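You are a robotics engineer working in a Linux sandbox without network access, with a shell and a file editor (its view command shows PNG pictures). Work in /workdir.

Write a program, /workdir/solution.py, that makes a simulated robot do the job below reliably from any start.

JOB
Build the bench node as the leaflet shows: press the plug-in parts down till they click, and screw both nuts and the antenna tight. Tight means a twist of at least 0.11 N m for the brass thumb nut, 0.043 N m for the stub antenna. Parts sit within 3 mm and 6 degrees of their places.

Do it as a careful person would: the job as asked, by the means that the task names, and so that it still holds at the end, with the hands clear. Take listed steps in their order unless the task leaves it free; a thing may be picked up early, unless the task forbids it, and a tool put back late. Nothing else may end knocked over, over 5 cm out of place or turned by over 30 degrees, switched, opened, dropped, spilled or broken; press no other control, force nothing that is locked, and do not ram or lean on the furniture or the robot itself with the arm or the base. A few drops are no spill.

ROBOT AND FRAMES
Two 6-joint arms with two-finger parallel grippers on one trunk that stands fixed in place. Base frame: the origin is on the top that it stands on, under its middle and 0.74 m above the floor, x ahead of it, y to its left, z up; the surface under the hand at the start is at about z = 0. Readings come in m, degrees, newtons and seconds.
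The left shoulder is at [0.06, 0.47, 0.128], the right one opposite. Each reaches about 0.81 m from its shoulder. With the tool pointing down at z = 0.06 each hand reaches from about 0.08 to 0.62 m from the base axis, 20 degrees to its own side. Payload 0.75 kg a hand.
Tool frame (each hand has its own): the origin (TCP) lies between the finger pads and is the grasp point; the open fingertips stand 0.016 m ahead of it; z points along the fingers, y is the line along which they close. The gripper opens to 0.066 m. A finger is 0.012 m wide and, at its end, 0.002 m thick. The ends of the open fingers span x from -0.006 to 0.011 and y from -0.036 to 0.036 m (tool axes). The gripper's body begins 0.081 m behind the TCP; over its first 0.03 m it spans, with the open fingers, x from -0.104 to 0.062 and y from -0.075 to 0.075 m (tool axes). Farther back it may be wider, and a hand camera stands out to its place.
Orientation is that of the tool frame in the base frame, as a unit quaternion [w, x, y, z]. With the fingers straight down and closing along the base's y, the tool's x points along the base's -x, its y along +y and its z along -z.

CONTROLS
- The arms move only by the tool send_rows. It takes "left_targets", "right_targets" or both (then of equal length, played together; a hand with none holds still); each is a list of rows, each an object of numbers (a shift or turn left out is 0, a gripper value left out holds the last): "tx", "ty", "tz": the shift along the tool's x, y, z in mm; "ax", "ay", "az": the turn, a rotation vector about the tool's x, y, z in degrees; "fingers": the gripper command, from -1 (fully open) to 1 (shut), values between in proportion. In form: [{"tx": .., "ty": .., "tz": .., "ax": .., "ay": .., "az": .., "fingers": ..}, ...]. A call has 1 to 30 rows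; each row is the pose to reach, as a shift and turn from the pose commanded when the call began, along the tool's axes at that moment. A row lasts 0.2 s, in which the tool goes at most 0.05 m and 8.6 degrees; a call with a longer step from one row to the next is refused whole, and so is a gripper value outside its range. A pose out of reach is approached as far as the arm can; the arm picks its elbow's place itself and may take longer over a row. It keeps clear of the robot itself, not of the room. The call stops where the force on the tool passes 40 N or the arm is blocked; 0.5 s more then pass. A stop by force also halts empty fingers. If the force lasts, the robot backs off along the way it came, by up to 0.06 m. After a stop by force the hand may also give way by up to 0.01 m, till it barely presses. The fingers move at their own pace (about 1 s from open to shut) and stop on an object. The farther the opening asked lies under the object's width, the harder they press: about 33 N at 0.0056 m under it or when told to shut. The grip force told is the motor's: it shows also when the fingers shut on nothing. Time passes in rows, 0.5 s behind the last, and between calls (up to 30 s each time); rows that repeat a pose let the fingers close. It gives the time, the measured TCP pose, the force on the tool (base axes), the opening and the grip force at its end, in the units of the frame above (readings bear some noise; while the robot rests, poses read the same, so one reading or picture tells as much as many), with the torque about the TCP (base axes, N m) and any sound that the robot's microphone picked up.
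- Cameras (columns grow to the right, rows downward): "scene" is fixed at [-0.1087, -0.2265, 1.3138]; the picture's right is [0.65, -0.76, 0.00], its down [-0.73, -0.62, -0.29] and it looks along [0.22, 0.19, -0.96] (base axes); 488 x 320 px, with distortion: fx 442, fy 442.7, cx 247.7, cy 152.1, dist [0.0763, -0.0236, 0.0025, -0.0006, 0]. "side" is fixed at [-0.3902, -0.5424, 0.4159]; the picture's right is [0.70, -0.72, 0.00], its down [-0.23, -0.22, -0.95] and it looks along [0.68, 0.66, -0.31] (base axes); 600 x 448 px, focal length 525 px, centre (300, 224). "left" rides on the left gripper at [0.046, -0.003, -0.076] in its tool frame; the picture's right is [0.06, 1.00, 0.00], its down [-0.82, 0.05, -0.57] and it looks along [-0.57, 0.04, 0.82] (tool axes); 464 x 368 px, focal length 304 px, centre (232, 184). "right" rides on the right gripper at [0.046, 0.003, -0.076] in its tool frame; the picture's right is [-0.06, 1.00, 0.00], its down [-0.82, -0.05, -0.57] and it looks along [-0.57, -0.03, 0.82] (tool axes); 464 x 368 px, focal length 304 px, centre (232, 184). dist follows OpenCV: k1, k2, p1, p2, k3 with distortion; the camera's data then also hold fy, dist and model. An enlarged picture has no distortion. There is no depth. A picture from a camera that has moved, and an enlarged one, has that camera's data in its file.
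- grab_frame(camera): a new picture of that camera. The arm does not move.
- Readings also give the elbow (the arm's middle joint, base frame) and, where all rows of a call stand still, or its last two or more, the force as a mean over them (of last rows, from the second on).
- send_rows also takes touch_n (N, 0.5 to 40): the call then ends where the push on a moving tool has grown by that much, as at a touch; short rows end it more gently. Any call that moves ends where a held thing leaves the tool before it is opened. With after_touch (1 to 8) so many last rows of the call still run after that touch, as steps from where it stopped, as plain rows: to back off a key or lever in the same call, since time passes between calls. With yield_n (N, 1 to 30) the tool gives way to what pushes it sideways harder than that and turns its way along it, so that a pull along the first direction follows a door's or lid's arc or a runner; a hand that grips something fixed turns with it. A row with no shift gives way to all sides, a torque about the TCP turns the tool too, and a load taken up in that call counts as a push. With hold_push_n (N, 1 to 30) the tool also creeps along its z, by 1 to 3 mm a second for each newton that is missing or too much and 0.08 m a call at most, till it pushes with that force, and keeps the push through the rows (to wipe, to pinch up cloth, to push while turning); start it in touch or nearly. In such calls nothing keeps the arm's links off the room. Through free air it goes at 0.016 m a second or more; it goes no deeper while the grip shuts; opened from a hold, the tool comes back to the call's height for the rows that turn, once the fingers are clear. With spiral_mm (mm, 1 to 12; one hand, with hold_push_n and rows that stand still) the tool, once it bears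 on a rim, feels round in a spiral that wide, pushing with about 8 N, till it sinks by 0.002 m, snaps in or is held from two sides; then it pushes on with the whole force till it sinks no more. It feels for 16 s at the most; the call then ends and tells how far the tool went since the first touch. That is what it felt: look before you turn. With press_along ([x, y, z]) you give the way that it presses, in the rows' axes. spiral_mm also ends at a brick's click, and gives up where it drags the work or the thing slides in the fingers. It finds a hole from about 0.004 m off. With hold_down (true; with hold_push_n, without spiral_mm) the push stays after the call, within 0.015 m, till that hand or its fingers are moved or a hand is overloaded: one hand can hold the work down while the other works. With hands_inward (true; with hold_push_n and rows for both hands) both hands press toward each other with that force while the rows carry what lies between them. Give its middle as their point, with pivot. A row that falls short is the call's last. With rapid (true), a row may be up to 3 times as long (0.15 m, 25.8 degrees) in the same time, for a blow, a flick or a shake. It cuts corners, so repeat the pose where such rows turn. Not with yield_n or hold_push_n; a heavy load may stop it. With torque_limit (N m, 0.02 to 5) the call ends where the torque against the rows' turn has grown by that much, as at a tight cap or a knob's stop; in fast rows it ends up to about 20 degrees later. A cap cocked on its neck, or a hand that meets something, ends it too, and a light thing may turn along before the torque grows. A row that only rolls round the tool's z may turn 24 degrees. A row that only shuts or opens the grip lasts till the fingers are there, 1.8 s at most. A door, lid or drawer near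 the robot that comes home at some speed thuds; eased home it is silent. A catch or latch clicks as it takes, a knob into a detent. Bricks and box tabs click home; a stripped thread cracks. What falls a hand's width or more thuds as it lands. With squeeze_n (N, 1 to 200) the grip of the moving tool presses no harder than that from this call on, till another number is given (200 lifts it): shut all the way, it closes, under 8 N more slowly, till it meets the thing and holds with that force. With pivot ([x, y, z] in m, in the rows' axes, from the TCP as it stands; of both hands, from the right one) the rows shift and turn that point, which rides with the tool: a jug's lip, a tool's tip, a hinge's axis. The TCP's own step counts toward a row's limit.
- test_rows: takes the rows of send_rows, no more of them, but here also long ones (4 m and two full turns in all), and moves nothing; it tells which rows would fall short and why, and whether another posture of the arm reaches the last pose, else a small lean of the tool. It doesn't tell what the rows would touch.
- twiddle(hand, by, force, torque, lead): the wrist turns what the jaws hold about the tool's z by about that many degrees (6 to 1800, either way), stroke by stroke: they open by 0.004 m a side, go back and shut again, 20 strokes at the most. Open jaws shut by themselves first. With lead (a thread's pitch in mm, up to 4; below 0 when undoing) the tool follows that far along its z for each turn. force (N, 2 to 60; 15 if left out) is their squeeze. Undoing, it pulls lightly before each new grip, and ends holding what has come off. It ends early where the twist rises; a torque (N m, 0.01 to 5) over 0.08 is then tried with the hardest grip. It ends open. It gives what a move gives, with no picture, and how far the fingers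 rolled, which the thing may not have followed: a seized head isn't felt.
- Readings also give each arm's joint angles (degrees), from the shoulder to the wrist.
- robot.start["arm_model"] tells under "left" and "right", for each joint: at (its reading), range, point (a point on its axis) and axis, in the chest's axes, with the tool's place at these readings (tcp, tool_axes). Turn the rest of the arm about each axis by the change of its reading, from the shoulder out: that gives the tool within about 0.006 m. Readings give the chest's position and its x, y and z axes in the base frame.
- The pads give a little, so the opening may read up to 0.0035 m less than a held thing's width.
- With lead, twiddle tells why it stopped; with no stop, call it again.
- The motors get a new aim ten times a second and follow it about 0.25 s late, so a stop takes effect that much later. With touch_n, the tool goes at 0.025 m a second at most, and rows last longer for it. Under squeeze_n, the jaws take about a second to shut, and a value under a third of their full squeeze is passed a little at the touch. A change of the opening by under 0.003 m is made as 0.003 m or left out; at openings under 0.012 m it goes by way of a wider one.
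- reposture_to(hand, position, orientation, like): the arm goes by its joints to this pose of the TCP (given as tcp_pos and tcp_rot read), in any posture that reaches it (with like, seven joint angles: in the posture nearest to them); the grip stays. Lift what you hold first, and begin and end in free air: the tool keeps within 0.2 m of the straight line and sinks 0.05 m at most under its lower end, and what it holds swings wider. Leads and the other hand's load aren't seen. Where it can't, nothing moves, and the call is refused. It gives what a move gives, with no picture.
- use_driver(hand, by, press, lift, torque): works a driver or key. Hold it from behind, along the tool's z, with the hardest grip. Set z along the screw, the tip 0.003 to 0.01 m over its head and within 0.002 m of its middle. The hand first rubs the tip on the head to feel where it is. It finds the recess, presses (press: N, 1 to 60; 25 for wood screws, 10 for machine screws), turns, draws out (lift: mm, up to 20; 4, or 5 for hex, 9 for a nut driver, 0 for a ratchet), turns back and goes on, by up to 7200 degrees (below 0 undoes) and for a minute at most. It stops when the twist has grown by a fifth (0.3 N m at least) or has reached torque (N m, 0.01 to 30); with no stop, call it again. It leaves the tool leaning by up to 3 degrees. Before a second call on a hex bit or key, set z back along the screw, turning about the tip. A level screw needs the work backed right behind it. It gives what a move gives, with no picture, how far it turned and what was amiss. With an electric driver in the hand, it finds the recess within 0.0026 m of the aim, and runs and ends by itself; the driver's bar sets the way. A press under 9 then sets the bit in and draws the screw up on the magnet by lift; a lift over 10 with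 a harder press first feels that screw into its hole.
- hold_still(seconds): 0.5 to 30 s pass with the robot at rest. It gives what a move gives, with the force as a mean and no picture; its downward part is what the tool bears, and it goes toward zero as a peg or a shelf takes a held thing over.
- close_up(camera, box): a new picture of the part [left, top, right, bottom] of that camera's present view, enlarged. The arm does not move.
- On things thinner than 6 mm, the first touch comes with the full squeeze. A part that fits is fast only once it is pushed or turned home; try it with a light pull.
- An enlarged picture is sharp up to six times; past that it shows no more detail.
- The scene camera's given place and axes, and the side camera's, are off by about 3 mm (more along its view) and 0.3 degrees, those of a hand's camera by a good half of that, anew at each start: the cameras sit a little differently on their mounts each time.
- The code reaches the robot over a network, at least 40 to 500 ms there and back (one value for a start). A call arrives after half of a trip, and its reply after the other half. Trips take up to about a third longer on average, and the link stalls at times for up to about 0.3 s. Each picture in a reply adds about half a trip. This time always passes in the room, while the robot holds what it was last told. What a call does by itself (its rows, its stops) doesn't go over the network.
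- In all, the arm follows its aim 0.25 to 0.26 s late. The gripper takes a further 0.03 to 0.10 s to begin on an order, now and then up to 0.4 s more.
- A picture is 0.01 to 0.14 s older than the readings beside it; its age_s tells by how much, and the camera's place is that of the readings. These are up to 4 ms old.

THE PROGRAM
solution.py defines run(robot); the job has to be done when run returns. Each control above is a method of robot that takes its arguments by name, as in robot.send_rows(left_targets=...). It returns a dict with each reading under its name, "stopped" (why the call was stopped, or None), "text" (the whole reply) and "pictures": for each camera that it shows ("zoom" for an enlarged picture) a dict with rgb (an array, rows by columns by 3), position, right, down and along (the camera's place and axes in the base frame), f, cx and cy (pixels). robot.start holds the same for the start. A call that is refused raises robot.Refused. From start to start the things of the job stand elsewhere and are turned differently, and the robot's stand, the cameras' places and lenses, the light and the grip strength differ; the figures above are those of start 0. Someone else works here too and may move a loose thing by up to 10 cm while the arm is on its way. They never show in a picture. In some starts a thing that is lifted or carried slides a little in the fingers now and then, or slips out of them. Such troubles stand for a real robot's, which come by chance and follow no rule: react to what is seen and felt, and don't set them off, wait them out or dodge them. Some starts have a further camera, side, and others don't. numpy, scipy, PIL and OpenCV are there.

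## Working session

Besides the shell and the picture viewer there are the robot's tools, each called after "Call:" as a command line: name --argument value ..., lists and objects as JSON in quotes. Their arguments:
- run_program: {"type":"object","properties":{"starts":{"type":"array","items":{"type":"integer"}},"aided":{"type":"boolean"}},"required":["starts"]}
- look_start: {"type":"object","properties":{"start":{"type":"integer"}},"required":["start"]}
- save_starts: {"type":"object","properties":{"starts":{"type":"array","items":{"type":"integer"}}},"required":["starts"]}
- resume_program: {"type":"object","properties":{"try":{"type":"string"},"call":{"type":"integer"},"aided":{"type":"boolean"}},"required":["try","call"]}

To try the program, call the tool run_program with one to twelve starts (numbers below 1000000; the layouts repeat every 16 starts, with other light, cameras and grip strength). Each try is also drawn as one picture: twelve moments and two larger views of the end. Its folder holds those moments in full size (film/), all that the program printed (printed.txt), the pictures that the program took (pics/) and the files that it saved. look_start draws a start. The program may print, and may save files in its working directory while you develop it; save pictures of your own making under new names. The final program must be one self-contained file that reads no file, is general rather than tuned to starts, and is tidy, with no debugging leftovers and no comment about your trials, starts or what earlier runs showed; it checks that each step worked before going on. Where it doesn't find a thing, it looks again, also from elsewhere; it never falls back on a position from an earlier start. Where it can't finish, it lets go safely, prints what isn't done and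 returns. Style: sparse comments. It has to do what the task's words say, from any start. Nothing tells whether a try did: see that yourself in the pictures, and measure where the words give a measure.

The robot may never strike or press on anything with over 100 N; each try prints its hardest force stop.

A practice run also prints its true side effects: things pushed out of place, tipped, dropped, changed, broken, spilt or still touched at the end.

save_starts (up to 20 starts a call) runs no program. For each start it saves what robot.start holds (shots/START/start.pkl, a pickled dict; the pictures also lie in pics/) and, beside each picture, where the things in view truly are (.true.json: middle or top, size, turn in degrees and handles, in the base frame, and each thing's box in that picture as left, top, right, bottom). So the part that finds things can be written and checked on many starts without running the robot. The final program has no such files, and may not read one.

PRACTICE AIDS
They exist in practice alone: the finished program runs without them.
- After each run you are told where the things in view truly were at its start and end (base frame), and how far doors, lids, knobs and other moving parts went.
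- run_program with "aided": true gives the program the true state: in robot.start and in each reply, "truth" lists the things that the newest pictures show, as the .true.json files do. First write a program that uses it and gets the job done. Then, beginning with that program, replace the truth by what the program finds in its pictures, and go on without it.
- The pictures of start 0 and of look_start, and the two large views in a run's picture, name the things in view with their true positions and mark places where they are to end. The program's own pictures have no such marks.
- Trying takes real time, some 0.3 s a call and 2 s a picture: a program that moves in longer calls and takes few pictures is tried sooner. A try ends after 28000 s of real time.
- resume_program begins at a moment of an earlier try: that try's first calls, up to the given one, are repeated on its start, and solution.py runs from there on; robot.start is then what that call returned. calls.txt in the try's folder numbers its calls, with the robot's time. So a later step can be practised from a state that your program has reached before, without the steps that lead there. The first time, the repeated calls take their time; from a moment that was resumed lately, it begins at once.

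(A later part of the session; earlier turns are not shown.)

```bash
cd /workdir && sed -n 520,1120p solution.py
```

```text
# ---------------------------------------------------------------- pictures

def tone(rgb):
    return np.log(rgb + np.float32(30))


def hue(toned):
    """Two colour differences and the brightness."""
    return np.stack([toned[..., 0] - toned[..., 1], toned[..., 2] - toned[..., 1], toned.mean(-1)], -1)


def grown(mask, by):
    return cv2.dilate(mask, np.ones((2 * by + 1,) * 2))


def bluest(rgb):
    """The colour of the bluest broad area, which in a wide view is the bench."""
    few = np.float32(rgb[::4, ::4]).reshape(-1, 3)
    few = few[few.mean(1) > 0.6 * np.percentile(few.mean(1), 60)]
    blue = tone(few) @ (-1, 0, 1)
    return np.median(few[blue >= np.percentile(blue, 75)], axis=0)


class View:
    """A picture without distortion, balanced so that the bench has its own colour."""

    def __init__(self, picture, T, bench, blockers=()):
        self.T, self.blockers = T, list(blockers)
        self.f, self.centre = picture["f"], np.array([picture["cx"], picture["cy"]]) - 0.5
        rgb = np.asarray(picture["rgb"], np.float32)
        self.size, few = np.array(rgb.shape[1::-1]), rgb[::4, ::4].reshape(-1, 3)
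        for width in (0.12, 0.09, 0.07):
            off = hue(tone(few)) - hue(tone(np.asarray(bench, np.float32)))
            near = (norm(off[:, :2], axis=1) < width) & (np.abs(off[:, 2]) < 0.35)
            if near.mean() > 0.12:
                bench = np.median(few[near], axis=0)
        self.bench, self.image = bench, tone(rgb * (COLOUR[0] / bench).astype(np.float32))

    def project(self, points):
        q = apply(inv(self.T), points)
        return q[..., :2] / np.maximum(q[..., 2:], 1) * self.f + self.centre

    def rays(self, pixels):
        u = (np.asarray(pixels, float) - self.centre) / self.f
        return np.concatenate([u, np.ones_like(u[..., :1])], -1) @ self.T[:3, :3].T

    def onto(self, pixels, z):
        rays = self.rays(pixels)
        return self.T[:3, 3] + rays * ((z - self.T[2, 3]) / rays[..., 2:])

    def inside(self, pixels, margin=0):
        return ((pixels >= margin) & (pixels <= self.size - 1 - margin)).all(-1)

    def pixel(self, point):
        return max(apply(inv(self.T), point)[2], 10) / self.f

    def cover(self, solids, scale, counts=lambda solid: 1):
        """1 where one of the solids that count lies uppermost in the picture."""
        mask = np.zeros(np.round(self.size[::-1] * scale).astype(int), np.float32)
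        for solid in sorted(solids, key=lambda s: s.corners[:, 2].max()):
            if apply(inv(self.T), solid.corners)[:, 2].min() > 1:
                polygon = cv2.convexHull(np.round(self.project(solid.corners) * scale).astype(np.int32))
                cv2.fillConvexPoly(mask, polygon, float(counts(solid)))
        return mask

    def free(self, scale=1.0):
        """1 where the fingers don't hide the scene."""
        return 1 - grown(self.cover(self.blockers, scale), 2)

    def paints(self):
        """The likeness to each paint, at half the size."""
        half = cv2.resize(self.image, None, fx=0.5, fy=0.5, interpolation=cv2.INTER_AREA)
        return likeness(cv2.GaussianBlur(half, (0, 0), 0.7)).astype(np.float16)

    def edges(self, solids, T, others=(), spacing=5.0):
        """The outline of solids at T that lies in the picture; others may hide it."""
        pixel = self.pixel(apply(T, corners(solids).mean(0)))
        others = moved(self.blockers + list(others), inv(T))
        points, across, *rest = outline(solids, apply(inv(T), self.T[:3, 3]), pixel, others, spacing)
        at = self.project(apply(T, points))
        normal = unit(self.project(apply(T, points + 0.1 * across)) - at)
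        keep = self.inside(at, 3)
        return [a[keep] for a in (points, at, normal, *rest)]

    def steps(self, at, normal, near, far, reach, count=3):
        """The clearest colour steps within reach across each point: where they lie and how clear they are."""
        stride = max(1.0, round(reach / (2.7 * count)))
        s = np.arange(-np.ceil(reach / stride) - 2, np.ceil(reach / stride) + 3) * stride
        margin = s[-1] + 3 * stride + 3
        low, high = np.maximum(at.min(0) - margin, 0).astype(int), (at.max(0) + margin).astype(int)
        image = cv2.GaussianBlur(self.image[low[1]:high[1], low[0]:high[0]], (0, 0), 0.7 * stride)
        profile, along = 0, normal[:, ::-1] * [-1, 1]
        for k in (-1.5, 0, 1.5):
            u = ((at - low + k * along)[:, None] + s[:, None] * normal[:, None]).astype(np.float32)
            profile = profile + cv2.remap(image, u[..., 0], u[..., 1], cv2.INTER_LINEAR, None, cv2.BORDER_REPLICATE)
        slope = (profile[:, 2:] - profile[:, :-2]) / 3
        size = norm(slope, axis=2)
        expected = tone(COLOUR[far]) - tone(COLOUR[near])
        trust = (np.minimum(TRUST[near], TRUST[far]) * np.minimum(norm(expected, axis=1) / 0.7, 1))[:, None]
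        size *= 1 - trust * np.clip(0.55 - (unit(slope) * unit(expected)[:, None]).sum(2), 0, 0.85)
        a, b, c = size[:, :-2], size[:, 1:-1], size[:, 2:]
        peaks = np.where((b > a) & (b >= c), b, 0)
        best = np.argsort(-peaks, axis=1)[:, :count]
        fine = s[2:-2] + stride * np.clip(0.5 * (a - c) / np.minimum(a - 2 * b + c, -1e-6), -0.5, 0.5)
        height = np.take_along_axis(peaks, best, 1)
        clear = height ** 2 / (height ** 2 + 0.11 ** 2) * np.sqrt(height / (height[:, :1] + 1e-6))
        return np.take_along_axis(fine, best, 1), clear


class Fit:
    """A pose, the share of its outline that the pictures bear out, that outline's length and the pose's spread."""

    def __init__(self, T, support=0.0, length=0.0, spread=None):
        self.T, self.support, self.length, self.score = T, support, length, 0.0
        self.spread = np.eye(6) * 1e4 if spread is None else spread


def fit(views, solids, T, reaches=(10, 5, 3), others=(), loose=(30, 30, 30, 20, 20, 20), axes=None, prior=None):
    """Pull the outline onto the pictures' edges. loose is the doubt about the prior: shifts and turns along axes."""
    prior = T if prior is None else prior
    axes = np.kron(np.eye(2), np.eye(3) if axes is None else axes[:3, :3])
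    stiff = axes @ np.diag(1.0 / np.square(np.array(loose, float))) @ axes.T
    result = Fit(T)
    for reach in reaches:
        found = []
        for view in views:
            points, at, normal, weight, near, far = view.edges(solids, T, others, max(4.0, reach * 0.7))
            if len(points):
                found.append((view, points, at, normal, weight, *view.steps(at, normal, near, far, reach)))
        if sum(len(f[1]) for f in found) < 8:
            return Fit(T)
        for width in np.maximum(reach * np.array([0.7, 0.5, 0.35, 0.25]), 0.9):
            H = stiff.copy()
            g = -stiff @ np.r_[T[:3, 3] - prior[:3, 3], rotvec(T[:3, :3] @ prior[:3, :3].T)]
            held = total = length = 0.0
            for view, points, at, normal, weight, offsets, clear in found:
                P = apply(T, points)
                now = view.project(P)
                miss = offsets - ((now - at) * normal).sum(1)[:, None]
                merit = clear / (1 + (miss / width) ** 2) ** 2
                pick = merit.argmax(1)[:, None]
                miss, merit = np.take_along_axis(miss, pick, 1)[:, 0], np.take_along_axis(merit, pick, 1)[:, 0]
                depth = apply(inv(view.T), P)[:, 2:]
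                pull = np.c_[normal * view.f, -(normal * (now - view.centre)).sum(1)] / depth @ view.T[:3, :3].T
                J = np.c_[pull, np.radians(np.cross(P - T[:3, 3], pull))]
                w = weight * merit / (1.5 + (0.15 * view.f / depth[:, 0]) ** 2)
                H += (J.T * w) @ J
                g += (J.T * w) @ miss
                slack = 1.3 + 0.12 * view.f / depth[:, 0]
                held += (weight * np.take_along_axis(clear, pick, 1)[:, 0] * (np.abs(miss) < slack)).sum()
                total += weight.sum()
                length += (weight * depth[:, 0]).sum() / view.f * max(4.0, reach * 0.7)
            step = np.linalg.solve(H, g)
            T = pose(rot(step[3:]) @ T[:3, :3], T[:3, 3] + step[:3])
            result = Fit(T, held / total, length, np.linalg.inv(H))
    return result


def likeness(toned):
    """For each paint, how well each pixel matches it, from 0 to 1."""
    h = hue(toned)
    maps = []
    for name, colour in zip(PAINTS, COLOUR):
        best = 0
        shades = {"bench": (0.6, 0.8, 1.0, 1.2), "black": (0.4, 1, 1.7), "finger": (0.4, 1.0),
                  "metal": (0.45, 0.65, 0.9, 1.25), "white": (0.6, 0.85, 1.1)}.get(name, (0.45, 0.7, 1.0, 1.3))
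        for shade in shades:
            for glare in (0,) if name in ("bench", "finger") else (0, 25):
                off = h - hue(tone(colour * np.float32(shade) + np.float32(glare)))
                width = 0.075 if name == "bench" else 0.09 + 0.13 * norm(hue(tone(colour))[:2])
                best = np.maximum(best, np.exp(-0.5 * ((off[..., 0] ** 2 + off[..., 1] ** 2) / np.float32(width ** 2)
                                                       + (off[..., 2] / 0.2) ** 2)))
        maps.append(best)
    return np.array(maps, np.float32)


class Finder:
    """Slides rendered guesses over a reduced cut of a picture and scores their edges and colours."""

    def __init__(self, view, point, radius, reach, pixel):
        self.view, self.scale = view, min(1.0, view.pixel(point) / pixel)
        self.reach = int(np.ceil(reach / view.pixel(point) * self.scale))
        half = int(1.5 * radius / view.pixel(point) * self.scale) + self.reach + 4
        self.corner = np.round((view.project(point) + 0.5) * self.scale).astype(int) - half
        small = cv2.resize(view.image, None, fx=self.scale, fy=self.scale, interpolation=cv2.INTER_AREA)
        cut = np.c_[np.eye(2), -self.corner]
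        smooth = cv2.GaussianBlur(cv2.warpAffine(small, cut, (2 * half, 2 * half), borderMode=cv2.BORDER_REPLICATE), (0, 0), 0.7)
        gx, gy = (cv2.Sobel(smooth, cv2.CV_32F, *d, scale=0.25) for d in ((1, 0), (0, 1)))
        maps = []
        for a in np.arange(8) * np.pi / 8:
            c, s = np.float32(np.cos(a)), np.float32(np.sin(a))
            edge = np.maximum(norm(c * gx + s * gy, axis=2) - norm(c * gy - s * gx, axis=2), 0)
            edge = edge ** 2 / (edge ** 2 + 0.12 ** 2)
            maps.append(0.5 * (edge + cv2.dilate(edge, np.ones((3, 3)))) - 0.3)
        busy = norm(np.c_[gx, gy], axis=2) ** 2
        maps.append(0.1 - busy / (busy + 0.17 ** 2))
        like = likeness(smooth)
        floor = np.array([0.15 if t > 0.5 else 0.45 for t in TRUST], np.float32)[:, None, None]
        colour = like * (1 - 0.6 * like[0]) - floor * like[0] - 0.35 * (1 - like) * (TRUST > 0.5)[:, None, None]
        colour[PAINT["hole"]] = 0
        self.maps = (np.concatenate([np.array(maps), colour]) * cv2.warpAffine(view.free(self.scale), cut, (2 * half, 2 * half)))
        self.maps = self.maps.astype(np.float32)

    def template(self, solids, T):
        view, spacing = self.view, 2.5 / self.scale
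        eye, pixel = apply(inv(T), view.T[:3, 3]), view.pixel(T[:3, 3])
        points, across, weight, _, _ = outline(solids, eye, pixel, (), spacing)
        at = view.project(apply(T, points))
        normal = view.project(apply(T, points + 0.1 * across)) - at
        bins = np.round(np.arctan2(normal[:, 1], normal[:, 0]) * 8 / np.pi).astype(int) % 8
        low, high = at.min(0), at.max(0)
        step = max(spacing * 0.7, np.sqrt(np.prod(high - low) / 200))
        grid = np.stack(np.meshgrid(*(np.arange(a + step / 2, b + 1, step) for a, b in zip(low, high))), -1).reshape(-1, 2)
        _, paint, _, which = cast(solids, eye, view.rays(grid) @ T[:3, :3])
        grid, paint = grid[which >= 0], paint[which >= 0]
        plain = grid[cKDTree(at).query(grid)[0] > 1.1 * spacing]
        at = np.round((np.r_[at, plain, grid] + 0.5) * self.scale - 0.5).astype(int) - self.corner
        weight = np.r_[0.55 * weight / weight.sum(), np.full(len(plain) + len(grid), 0.45 / max(len(grid), 1))]
        return np.r_[bins, np.full(len(plain), 8), 9 + paint], at, weight

    def rate(self, solids, T):
        layers, at, weight = self.template(solids, T)
        at = np.clip(at, 0, self.maps.shape[1] - 1)
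        return weight @ self.maps[layers, at[:, 1], at[:, 0]]

    def slide(self, solids, T, count):
        """The best places for the guess T within reach and at the same height, with their scores."""
        layers, at, weight = self.template(solids, T)
        at = np.clip(at - self.reach, 0, self.maps.shape[1] - 2 * self.reach - 1)
        windows = np.lib.stride_tricks.sliding_window_view(self.maps, (2 * self.reach + 1,) * 2, (1, 2))
        score = np.tensordot(weight.astype(np.float32), windows[layers, at[:, 1], at[:, 0]], 1)
        peaks = np.argwhere(score >= cv2.dilate(score, np.ones((5, 5))))
        peaks = peaks[np.argsort(-score[tuple(peaks.T)])[:count]]
        middle = apply(T, corners(solids).mean(0))
        places = self.view.onto(self.view.project(middle) + (peaks[:, ::-1] - self.reach) / self.scale, middle[2])
        return [(score[y, x], shift(*(place - middle)) @ T) for (y, x), place in zip(peaks, places)]


def refine(views, kind, T, doubt, loose, others=(), axes=None, prior=None):
    """Fit a pose that may be off by about doubt (mm). Turns are about the thing's middle."""
    first = np.clip(doubt / min(view.pixel(T[:3, 3]) for view in views), 3.5, 30)
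    reaches = np.r_[np.geomspace(first, 3, 2 + int(first > 7) + int(first > 15)), 3]
    centre = shift(*kind.middle)
    result = fit(views, moved(kind.solids, inv(centre)), T @ centre, reaches, others, loose, axes,
                 None if prior is None else prior @ centre)
    result.T = result.T @ inv(centre)
    return result


def search(view, kind, guesses, reach, loose, others=(), tries=3, pixel=None):
    """The best fit among the guesses, each slid within reach; its merit joins colours and edges."""
    pixel = pixel or np.clip(kind.radius / 28, 0.5, 1.8)
    finder = Finder(view, apply(guesses[0], kind.middle), kind.radius, reach, pixel)
    scored = sorted((place for T in guesses for place in finder.slide(kind.solids, T, tries)), key=lambda place: -place[0])
    fits = []
    for score, T in scored[:tries]:
        if not fits or score > scored[0][0] - 0.1:
            fits.append(refine([view], kind, T, 2.5 * pixel, loose, others))
            fits[-1].score = score
    return max(fits, key=lambda f: f.score + f.support)


def identify(view, kind, guesses, reach, loose):
    """The best fit among coarse guesses of how a thing lies; its score joins colours and edges."""
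    pixel, point = max(kind.radius / 17, view.pixel(apply(guesses[0], kind.middle))), apply(guesses[0], kind.middle)
    coarse, fine = (Finder(view, point, kind.radius, reach + extra, size) for extra, size in ((0, pixel), (4, pixel * 0.6)))

    def rated(T, doubt):
        found = refine([view], kind, T, doubt, loose)
        found.score = (fine.rate(kind.solids, found.T) + found.support
< truncated lines 274-297 >
..., kind.middle))
    offsets, clear = view.steps(at, normal, near, far, 4.5 / pixel, 8)
    middle = P.mean(0)
    spin = np.cross(Z, P - middle)
    arm = np.sqrt(np.square(spin).sum(1).mean())
    J = np.array([((view.project(P + 0.1 * way) - at) * normal).sum(1) * 10 for way in (X, Y, spin / arm)])
    grid = np.stack(np.meshgrid(*(np.arange(-n, n + 1) * 0.3 for n in (14, 14, 5)), indexing="ij"), -1)
    ticks = np.arange(-6, 6, 0.05)
    profile = (clear[:, None] / (1 + ((ticks[:, None] - offsets[:, None] * pixel) / (0.25 + pixel)) ** 4)).max(2)
    score = profile[np.arange(len(P)), np.clip((grid @ J * pixel + 6) / 0.05, 0, len(ticks) - 1).astype(int)] @ weight
    peaks = (score >= maximum_filter(score, 3)) & (score > 0.85 * score.max())
    return [shift(*middle + (x, y, 0)) @ turn(Z * np.degrees(a / arm)) @ shift(*-middle) @ T
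            for x, y, a in grid[peaks][np.argsort(-score[peaks])[:3]] if norm((x, y, a)) > 0.5]


def locate(view, kind, T, doubt, loose, others, prior):
    """Fit a thing whose place is known within doubt. Close edges mislead, so several starts are tried."""
    def best(starts, reach):
        return max((refine([view], kind, start, reach, loose, others, prior=prior) for start in starts),
                   key=lambda f: f.support, default=Fit(T))

    found = best([T], min(doubt, 3))
    if doubt > 3 or found.support < 0.7:
        finder = Finder(view, apply(T, kind.middle), kind.radius, max(doubt, 7), max(0.6, doubt / 15))
        slid = sorted(finder.slide(kind.solids, T, 3), key=lambda place: -place[0])
        found = max(found, best([start for score, start in slid if score > slid[0][0] - 0.06], 1.5), key=lambda f: f.support)
    for _ in range(3):
        other = best(hops(view, kind, found.T, others), 0.7)
        if other.support < found.support + 0.005:
            break
        found = other
    return found


def stitch(tiles):
    """Join 2 x 2 tiles, each with an exposure of its own."""
    def joined(a, b):
        bright = (a[:, -1].mean(1) > 50) & (b[:, 0].mean(1) > 50)
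        gain = np.median((a[bright, -1] + 1) / (b[bright, 0] + 1), axis=0) if bright.sum() > 10 else 1
        return np.hstack([a, b * gain]).swapaxes(0, 1)

    return joined(*(joined(*(np.float32(tile) for tile in row)) for row in tiles))


# ---------------------------------------------------------------- arms

STIFFNESS = np.radians([130.0, 280.0, 230.0, 40.0, 100.0, 12.0])
CENTRE = np.array([280.0, 0.0, 60.0])
SHOULDER, WRIST = np.eye(6)[[1, 5]]


class Trouble(Exception):
    """A move or a check went wrong; the step is taken up again."""


class NoGrip(Trouble):
    """The fingers can't work on a thing where it lies."""

    def __init__(self, thing):
        super().__init__("the " + thing.kind.name + " is out of the fingers' reach")
        self.thing = thing


class Resisted(Trouble):
    """A turn met the twist at which it was to end."""


class Friction:
    """How far the joints trail their aims, learnt by a Kalman filter.

    Its state: the error of the commanded pose as it is reckoned, each joint's sag and each joint's dead band."""

    def __init__(self, side):
        self.side, self.state = side, np.r_[np.zeros(12), np.ones(6)]
        self.spread = np.diag(np.r_[np.zeros(6), 0.05, 0.3, 0.15, 0.1, 0.1, 0.05, 0.4, 0.2, [0.4] * 4] ** 2)
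        self.doubt(4, 0.5)

    def doubt(self, mm, degrees):
        self.spread[:6], self.spread[:, :6] = 0, 0
        self.spread[:6, :6] = np.diag(np.repeat([mm, degrees], 3) ** 2)

    def model(self, q):
        reach = norm((chain(self.side, q)[1][4] - shoulder(self.side))[:2])
        return (np.array([0, -0.0018 * reach, -0.25, 0, 0, 0]),
                np.array([0.09, 0.35 + 0.0016 * reach, 0.22, 0.12, 0.1, 0.1]))

    def lead(self, q, way):
        sag, band = self.model(q)
        return sag + self.state[6:12] + way * band * np.clip(self.state[12:], 0.3, 2.5)

    def learn(self, q, way, trailed, distance):
        """Take in a move that ended in free air. Returns the correction of the commanded pose."""
        drift = np.array([0.3, 1, 1, 0.7, 0.7, 0.3]) * (0.02 + 0.004 * distance)
        self.spread[6:12, 6:12] += np.diag(drift ** 2)
        H = np.c_[-np.linalg.pinv(jacobian(self.side, q, CENTRE)), np.eye(6), np.diag(way * self.model(q)[1])][way != 0]
        noise = np.diag(np.array([0.07, 0.13, 0.13, 0.11, 0.13, 0.11])[way != 0] ** 2) * (1 + min(distance, 20) / 10)
        gain = self.spread @ H.T @ np.linalg.inv(H @ self.spread @ H.T + noise)
        self.state += gain @ np.clip(trailed - self.lead(q, way), -1.5, 1.5)[way != 0]
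        self.spread -= gain @ H @ self.spread
        error, self.state[:6] = self.state[:6].copy(), 0
        return pose(rot(error[3:]), CENTRE + error[:3]) @ shift(*-CENTRE)


class Arm:
    """One arm and its camera. Poses are true ones: the joints' readings corrected by their offsets."""

    def __init__(self, robot, side):
        self.robot, self.side = robot, side
        self.offsets, self.lean, self.friction, self.clicks = np.zeros(6), np.zeros(3), Friction(side), 0
        self.owed = np.zeros(6)
        self.read(robot.start)
        self.sent = chain(side, self.q)[0]
        self.camera = robot.start["pictures"][side]
        u, _, vt = np.linalg.svd(np.c_[self.camera["right"], self.camera["down"], self.camera["along"]])
        self.eye = inv(self.sent) @ pose(u @ vt, np.array(self.camera["position"]) * 1000)
        self.bench, self.load, self.hold = bluest(self.camera["rgb"]), None, None

    def read(self, reply):
        """The joint readings are coarse; the tool's reading refines them."""
        w, x, y, z = reply[self.side + "_tcp_rot"]
        told = pose(Rotation.from_quat([x, y, z, w]).as_matrix(), np.array(reply[self.side + "_tcp_pos"]) * 1000)
        q = np.delete(reply[self.side + "_joint angles"], 2) * np.where(JOINT_AXES[:, 1], 1, -SIDE[self.side])
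        T, weight = chain(self.side, q)[0], np.repeat([1 / 0.12, 1 / 0.05], 3)
        J = jacobian(self.side, q, T[:3, 3]) * weight[:, None]
        miss = np.r_[told[:3, 3] - T[:3, 3], rotvec(told @ inv(T))] * weight
        self.q = q + np.linalg.solve(J.T @ J + np.eye(6) / 0.03 ** 2, J.T @ miss)
        self.width = reply[self.side + "_grip_width"] * 1000
        self.clicks += "snap" in reply.get("text", "")
        self.reply = reply

    def pose_at(self, q):
        return chain(self.side, q + self.offsets)[0]

    @property
    def pose(self):
        return self.pose_at(self.q)

    @property
    def aim(self):
        return solve_joints(self.side, self.sent)

    @property
    def grip(self):
        return Grip(inv(self.hold), None, self.width + 1, WIDEST, 0.0)

    def joints(self, T):
        return solve_joints(self.side, T) - self.offsets

    def room(self, T):
        return joint_room(self.side, self.joints(T)).min(-1)

    def send(self, aims, opening=None, turn_rate=7.8, **options):
        """Play joint aims as rows."""
        poses = []
        for aim in aims:
            last, T = poses[-1] if poses else self.sent, chain(self.side, aim)[0]
            n = int(np.ceil(max(np.array(gap(last, T)) / (44, turn_rate)) + 1e-6))
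            poses += [blend(last, T, (i + 1) / n) for i in range(n)]
        for first in range(0, len(poses), 30):
            rows = [inv(self.sent) @ T for T in poses[first:first + 30]]
            rows = [dict(zip(("tx", "ty", "tz", "ax", "ay", "az"), map(float, np.r_[D[:3, 3], rotvec(D)]))) for D in rows]
            if opening is not None:
                rows = [dict(row, fingers=float(np.clip(1 - 2 * opening / WIDEST, -1, 1))) for row in rows]
            self.read(self.robot.send_rows(**{self.side + "_targets": rows}, **options))
            self.sent, stop = poses[first:first + 30][-1], self.reply["stopped"]
            if stop or "out of reach" in self.reply["text"]:
                self.sent = chain(self.side, self.q)[0]
                self.friction.doubt(4, 0.5)
                raise (Resisted if "torque grew" in (stop or "") else Trouble)(stop or "a pose was out of reach")

    def follow(self, path, opening=None, free=True, wiggle=0.0):
        """Go along joint postures, leading each joint by as much as its friction holds it back.

        A wiggle of the last joint at the end brings the others closer to their aims.
        A joint that stuck in free air is led farther the next time."""
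        start = q = self.q
        aim, way, aims = self.aim, np.zeros(6), []
        before = path[-2] if len(path) > 1 else q
        ease = (0.55, 0.85) if np.abs(path[-1] - before).max() > 0.6 else ()
        for goal in [*path[:-1], *(before + share * (path[-1] - before) for share in ease), path[-1]]:
            going = np.abs(goal - q) > 0.035
            way = np.where(going, np.sign(goal - q), way)
            slack = q + self.friction.lead(q, 0.6 * way)
            if not aims and (slack[1] - aim[1]) * way[1] > 0.3:
                aims.append(np.where((slack - aim) * way > 0, slack, aim))
            q = np.where(going, goal, q)
            extra = self.owed * (self.owed * way > 0)
            aim = np.where(way != 0, q + self.friction.lead(q, way) + extra, aim)
            aims.append(aim)
        if wiggle:
            aims[-1:] = [aim + WRIST * wiggle * share for share in (1, -1, 0.5, 0)]
            way[5] = 0
        self.send(aims + aims[-1:], opening)
        stuck = free & (way != 0) & ((self.q - start) * way < 0.35 * (q - start) * way) & ((q - start) * way > 0)
        self.owed = np.clip(stuck * (extra + 0.6 * (q - self.q)), -0.6, 0.6)
        if free and way.any():
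            self.sent = self.friction.learn(self.q, way, aim - self.q, np.abs(self.q - start).max()) @ self.sent

    def line(self, T, stride=12.0):
        here = self.pose
        n = int(np.ceil(max(np.array(gap(here, T)) / (stride, 6.0)) + 1e-6))
        return self.joints(np.array([blend(here, T, (i + 1) / n) for i in range(n)]))

    def move(self, T, stride=12.0, opening=None, free=True):
        self.follow(self.line(T, stride), opening, free)

    def miss(self, T, point=PAD):
        return apply(T, point) - apply(self.pose, point)

    def lever(self, point):
        """How a point on the tool moves for one degree of each joint."""
        return jacobian(self.side, self.q + self.offsets, apply(self.pose, point))[:3]

    def poise(self, T, point, within, tries=10):
        """Hover just over T, where a dip of the shoulder alone brings the point to its place.

        The joints stick and slip, so only the first three correct, and only as far as is needed."""
        for n in range(tries):
            J, miss = self.lever(point), self.miss(T, point)
            height, aside = -miss[2], miss - J[:, 1] * miss[2] / J[2, 1]
            askew = gap(self.pose, self.pose_at(self.joints(T) + SHOULDER * height / J[2, 1]))[1]
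            if askew > 0.7 + 0.05 * n or norm(aside) > 3.5:
                self.follow([self.joints(T) + SHOULDER * 3.5 / J[2, 1]], wiggle=1.5)
            elif 0.6 < height < 5 and norm(aside) < within * (1 + 0.1 * n):
                return
            else:
                step = np.linalg.solve(J[:, :3], aside)
                step *= norm(J[:2, :3], axis=0) * np.abs(step) > 0.55 * within
                then = height + J[2, 2] * step[2]
                step[1] = 0 if 1.3 < then < 4.7 else (3.2 - then) / J[2, 1]
                self.follow([self.q + np.r_[step, 0, 0, 0]], wiggle=1.5)

    def dip(self, depth, point=PAD, free=False):
        """Lower a point on the tool by the shoulder alone."""
        step, n = SHOULDER * -depth / self.lever(point)[2, 1], int(abs(depth) / 2) + 1
        self.follow([self.q + step * (i + 1) / n for i in range(n)], free=free, wiggle=0.9)

    def settle(self, T, point):
        """Dip or rise till a point on the tool is level with its place at T."""
        for _ in range(4):
            low = self.miss(T, point)[2]
            if not -0.7 < low < 1.3:
                self.dip(np.clip(-low - 0.2, -4, 4), point, free=low > 0)

    def roll(self, by, rows, **options):
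        """Turn the last joint alone; tells whether a twist ended the turn."""
        try:
            self.send([self.aim + WRIST * by * (i + 1) / rows for i in range(rows)], None, 23.9, **options)
        except Resisted:
            return True
        return False

    def fingers(self, opening):
        self.send([self.aim], opening)

    def let_go(self, play):
        self.load.T, self.load = self.pose @ self.hold, None
        self.fingers(min(self.width + 2 + 2 * play, WIDEST))

    def push(self, force, point, rows=4):
        """Press down at a point on the tool with the joints' springs, so that no force goes sideways."""
        give = np.degrees(self.lever(point)[2]) / 1000 * -force / STIFFNESS
        start, goal = self.aim, self.q + self.friction.lead(self.q, 0.5 * np.sign(give) * SHOULDER) + give
        self.send([start + (goal - start) * min((i + 1) / rows, 1) for i in range(rows + 2)])

    def snap(self, box):
        """A picture of a part of the camera's view, with the joints' readings and the opening that go with it."""
        return self.robot.close_up(camera=self.side, box=[float(v) for v in box])["pictures"]["zoom"], self.q, self.width

    def view(self, picture, q, width):
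        tool = self.pose_at(q)
        load = moved(self.load.kind.solids, self.hold) if self.load else []
        view = View(picture, tool @ self.eye, self.bench, moved(finger_solids(width) + load, tool))
        self.bench = view.bench
        return view

    def box_round(self, points, margin):
        """The part of the camera's view that shows the points and a margin round them."""
        seen = apply(inv(self.pose @ self.eye), points)
        depth, size = np.maximum(seen[:, 2:], 20), np.array(self.camera["rgb"].shape[1::-1])
        at = seen[:, :2] / depth * self.camera["f"] + (self.camera["cx"], self.camera["cy"])
        low, high = (np.clip(f(at + sign * margin * self.camera["f"] / depth, axis=0), 0, size)
                     for f, sign in ((np.min, -1), (np.max, 1)))
        span = size * np.clip(((high - low) / size).max(), 0.17, 1)
        corner = np.clip((low + high - span) / 2, 0, size - span)
        return np.r_[corner, corner + span]

    def look(self, points, margin):
        return self.view(*self.snap(self.box_round(points, margin)))

    def panorama(self):
        """The camera's whole view at twice the size."""
        w, h = np.array(self.camera["rgb"].shape[1::-1]) / 2
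        tiles = [[self.snap((x, y, x + w, y + h))[0] for x in (0, w)] for y in (0, h)]
        rgb = stitch([[tile["rgb"] for tile in row] for row in tiles])
        self.bench = bluest(rgb)
        return self.view(dict(tiles[0][0], rgb=rgb), self.q, self.width)


# ---------------------------------------------------------------- planning

GRID, GRID_SIZE = np.array([-150.0, -750.0]), (900, 1500)
BACK, LIFT, PLAY, NUDGE = 45.0, 40.0, 3.5, 50.0
```

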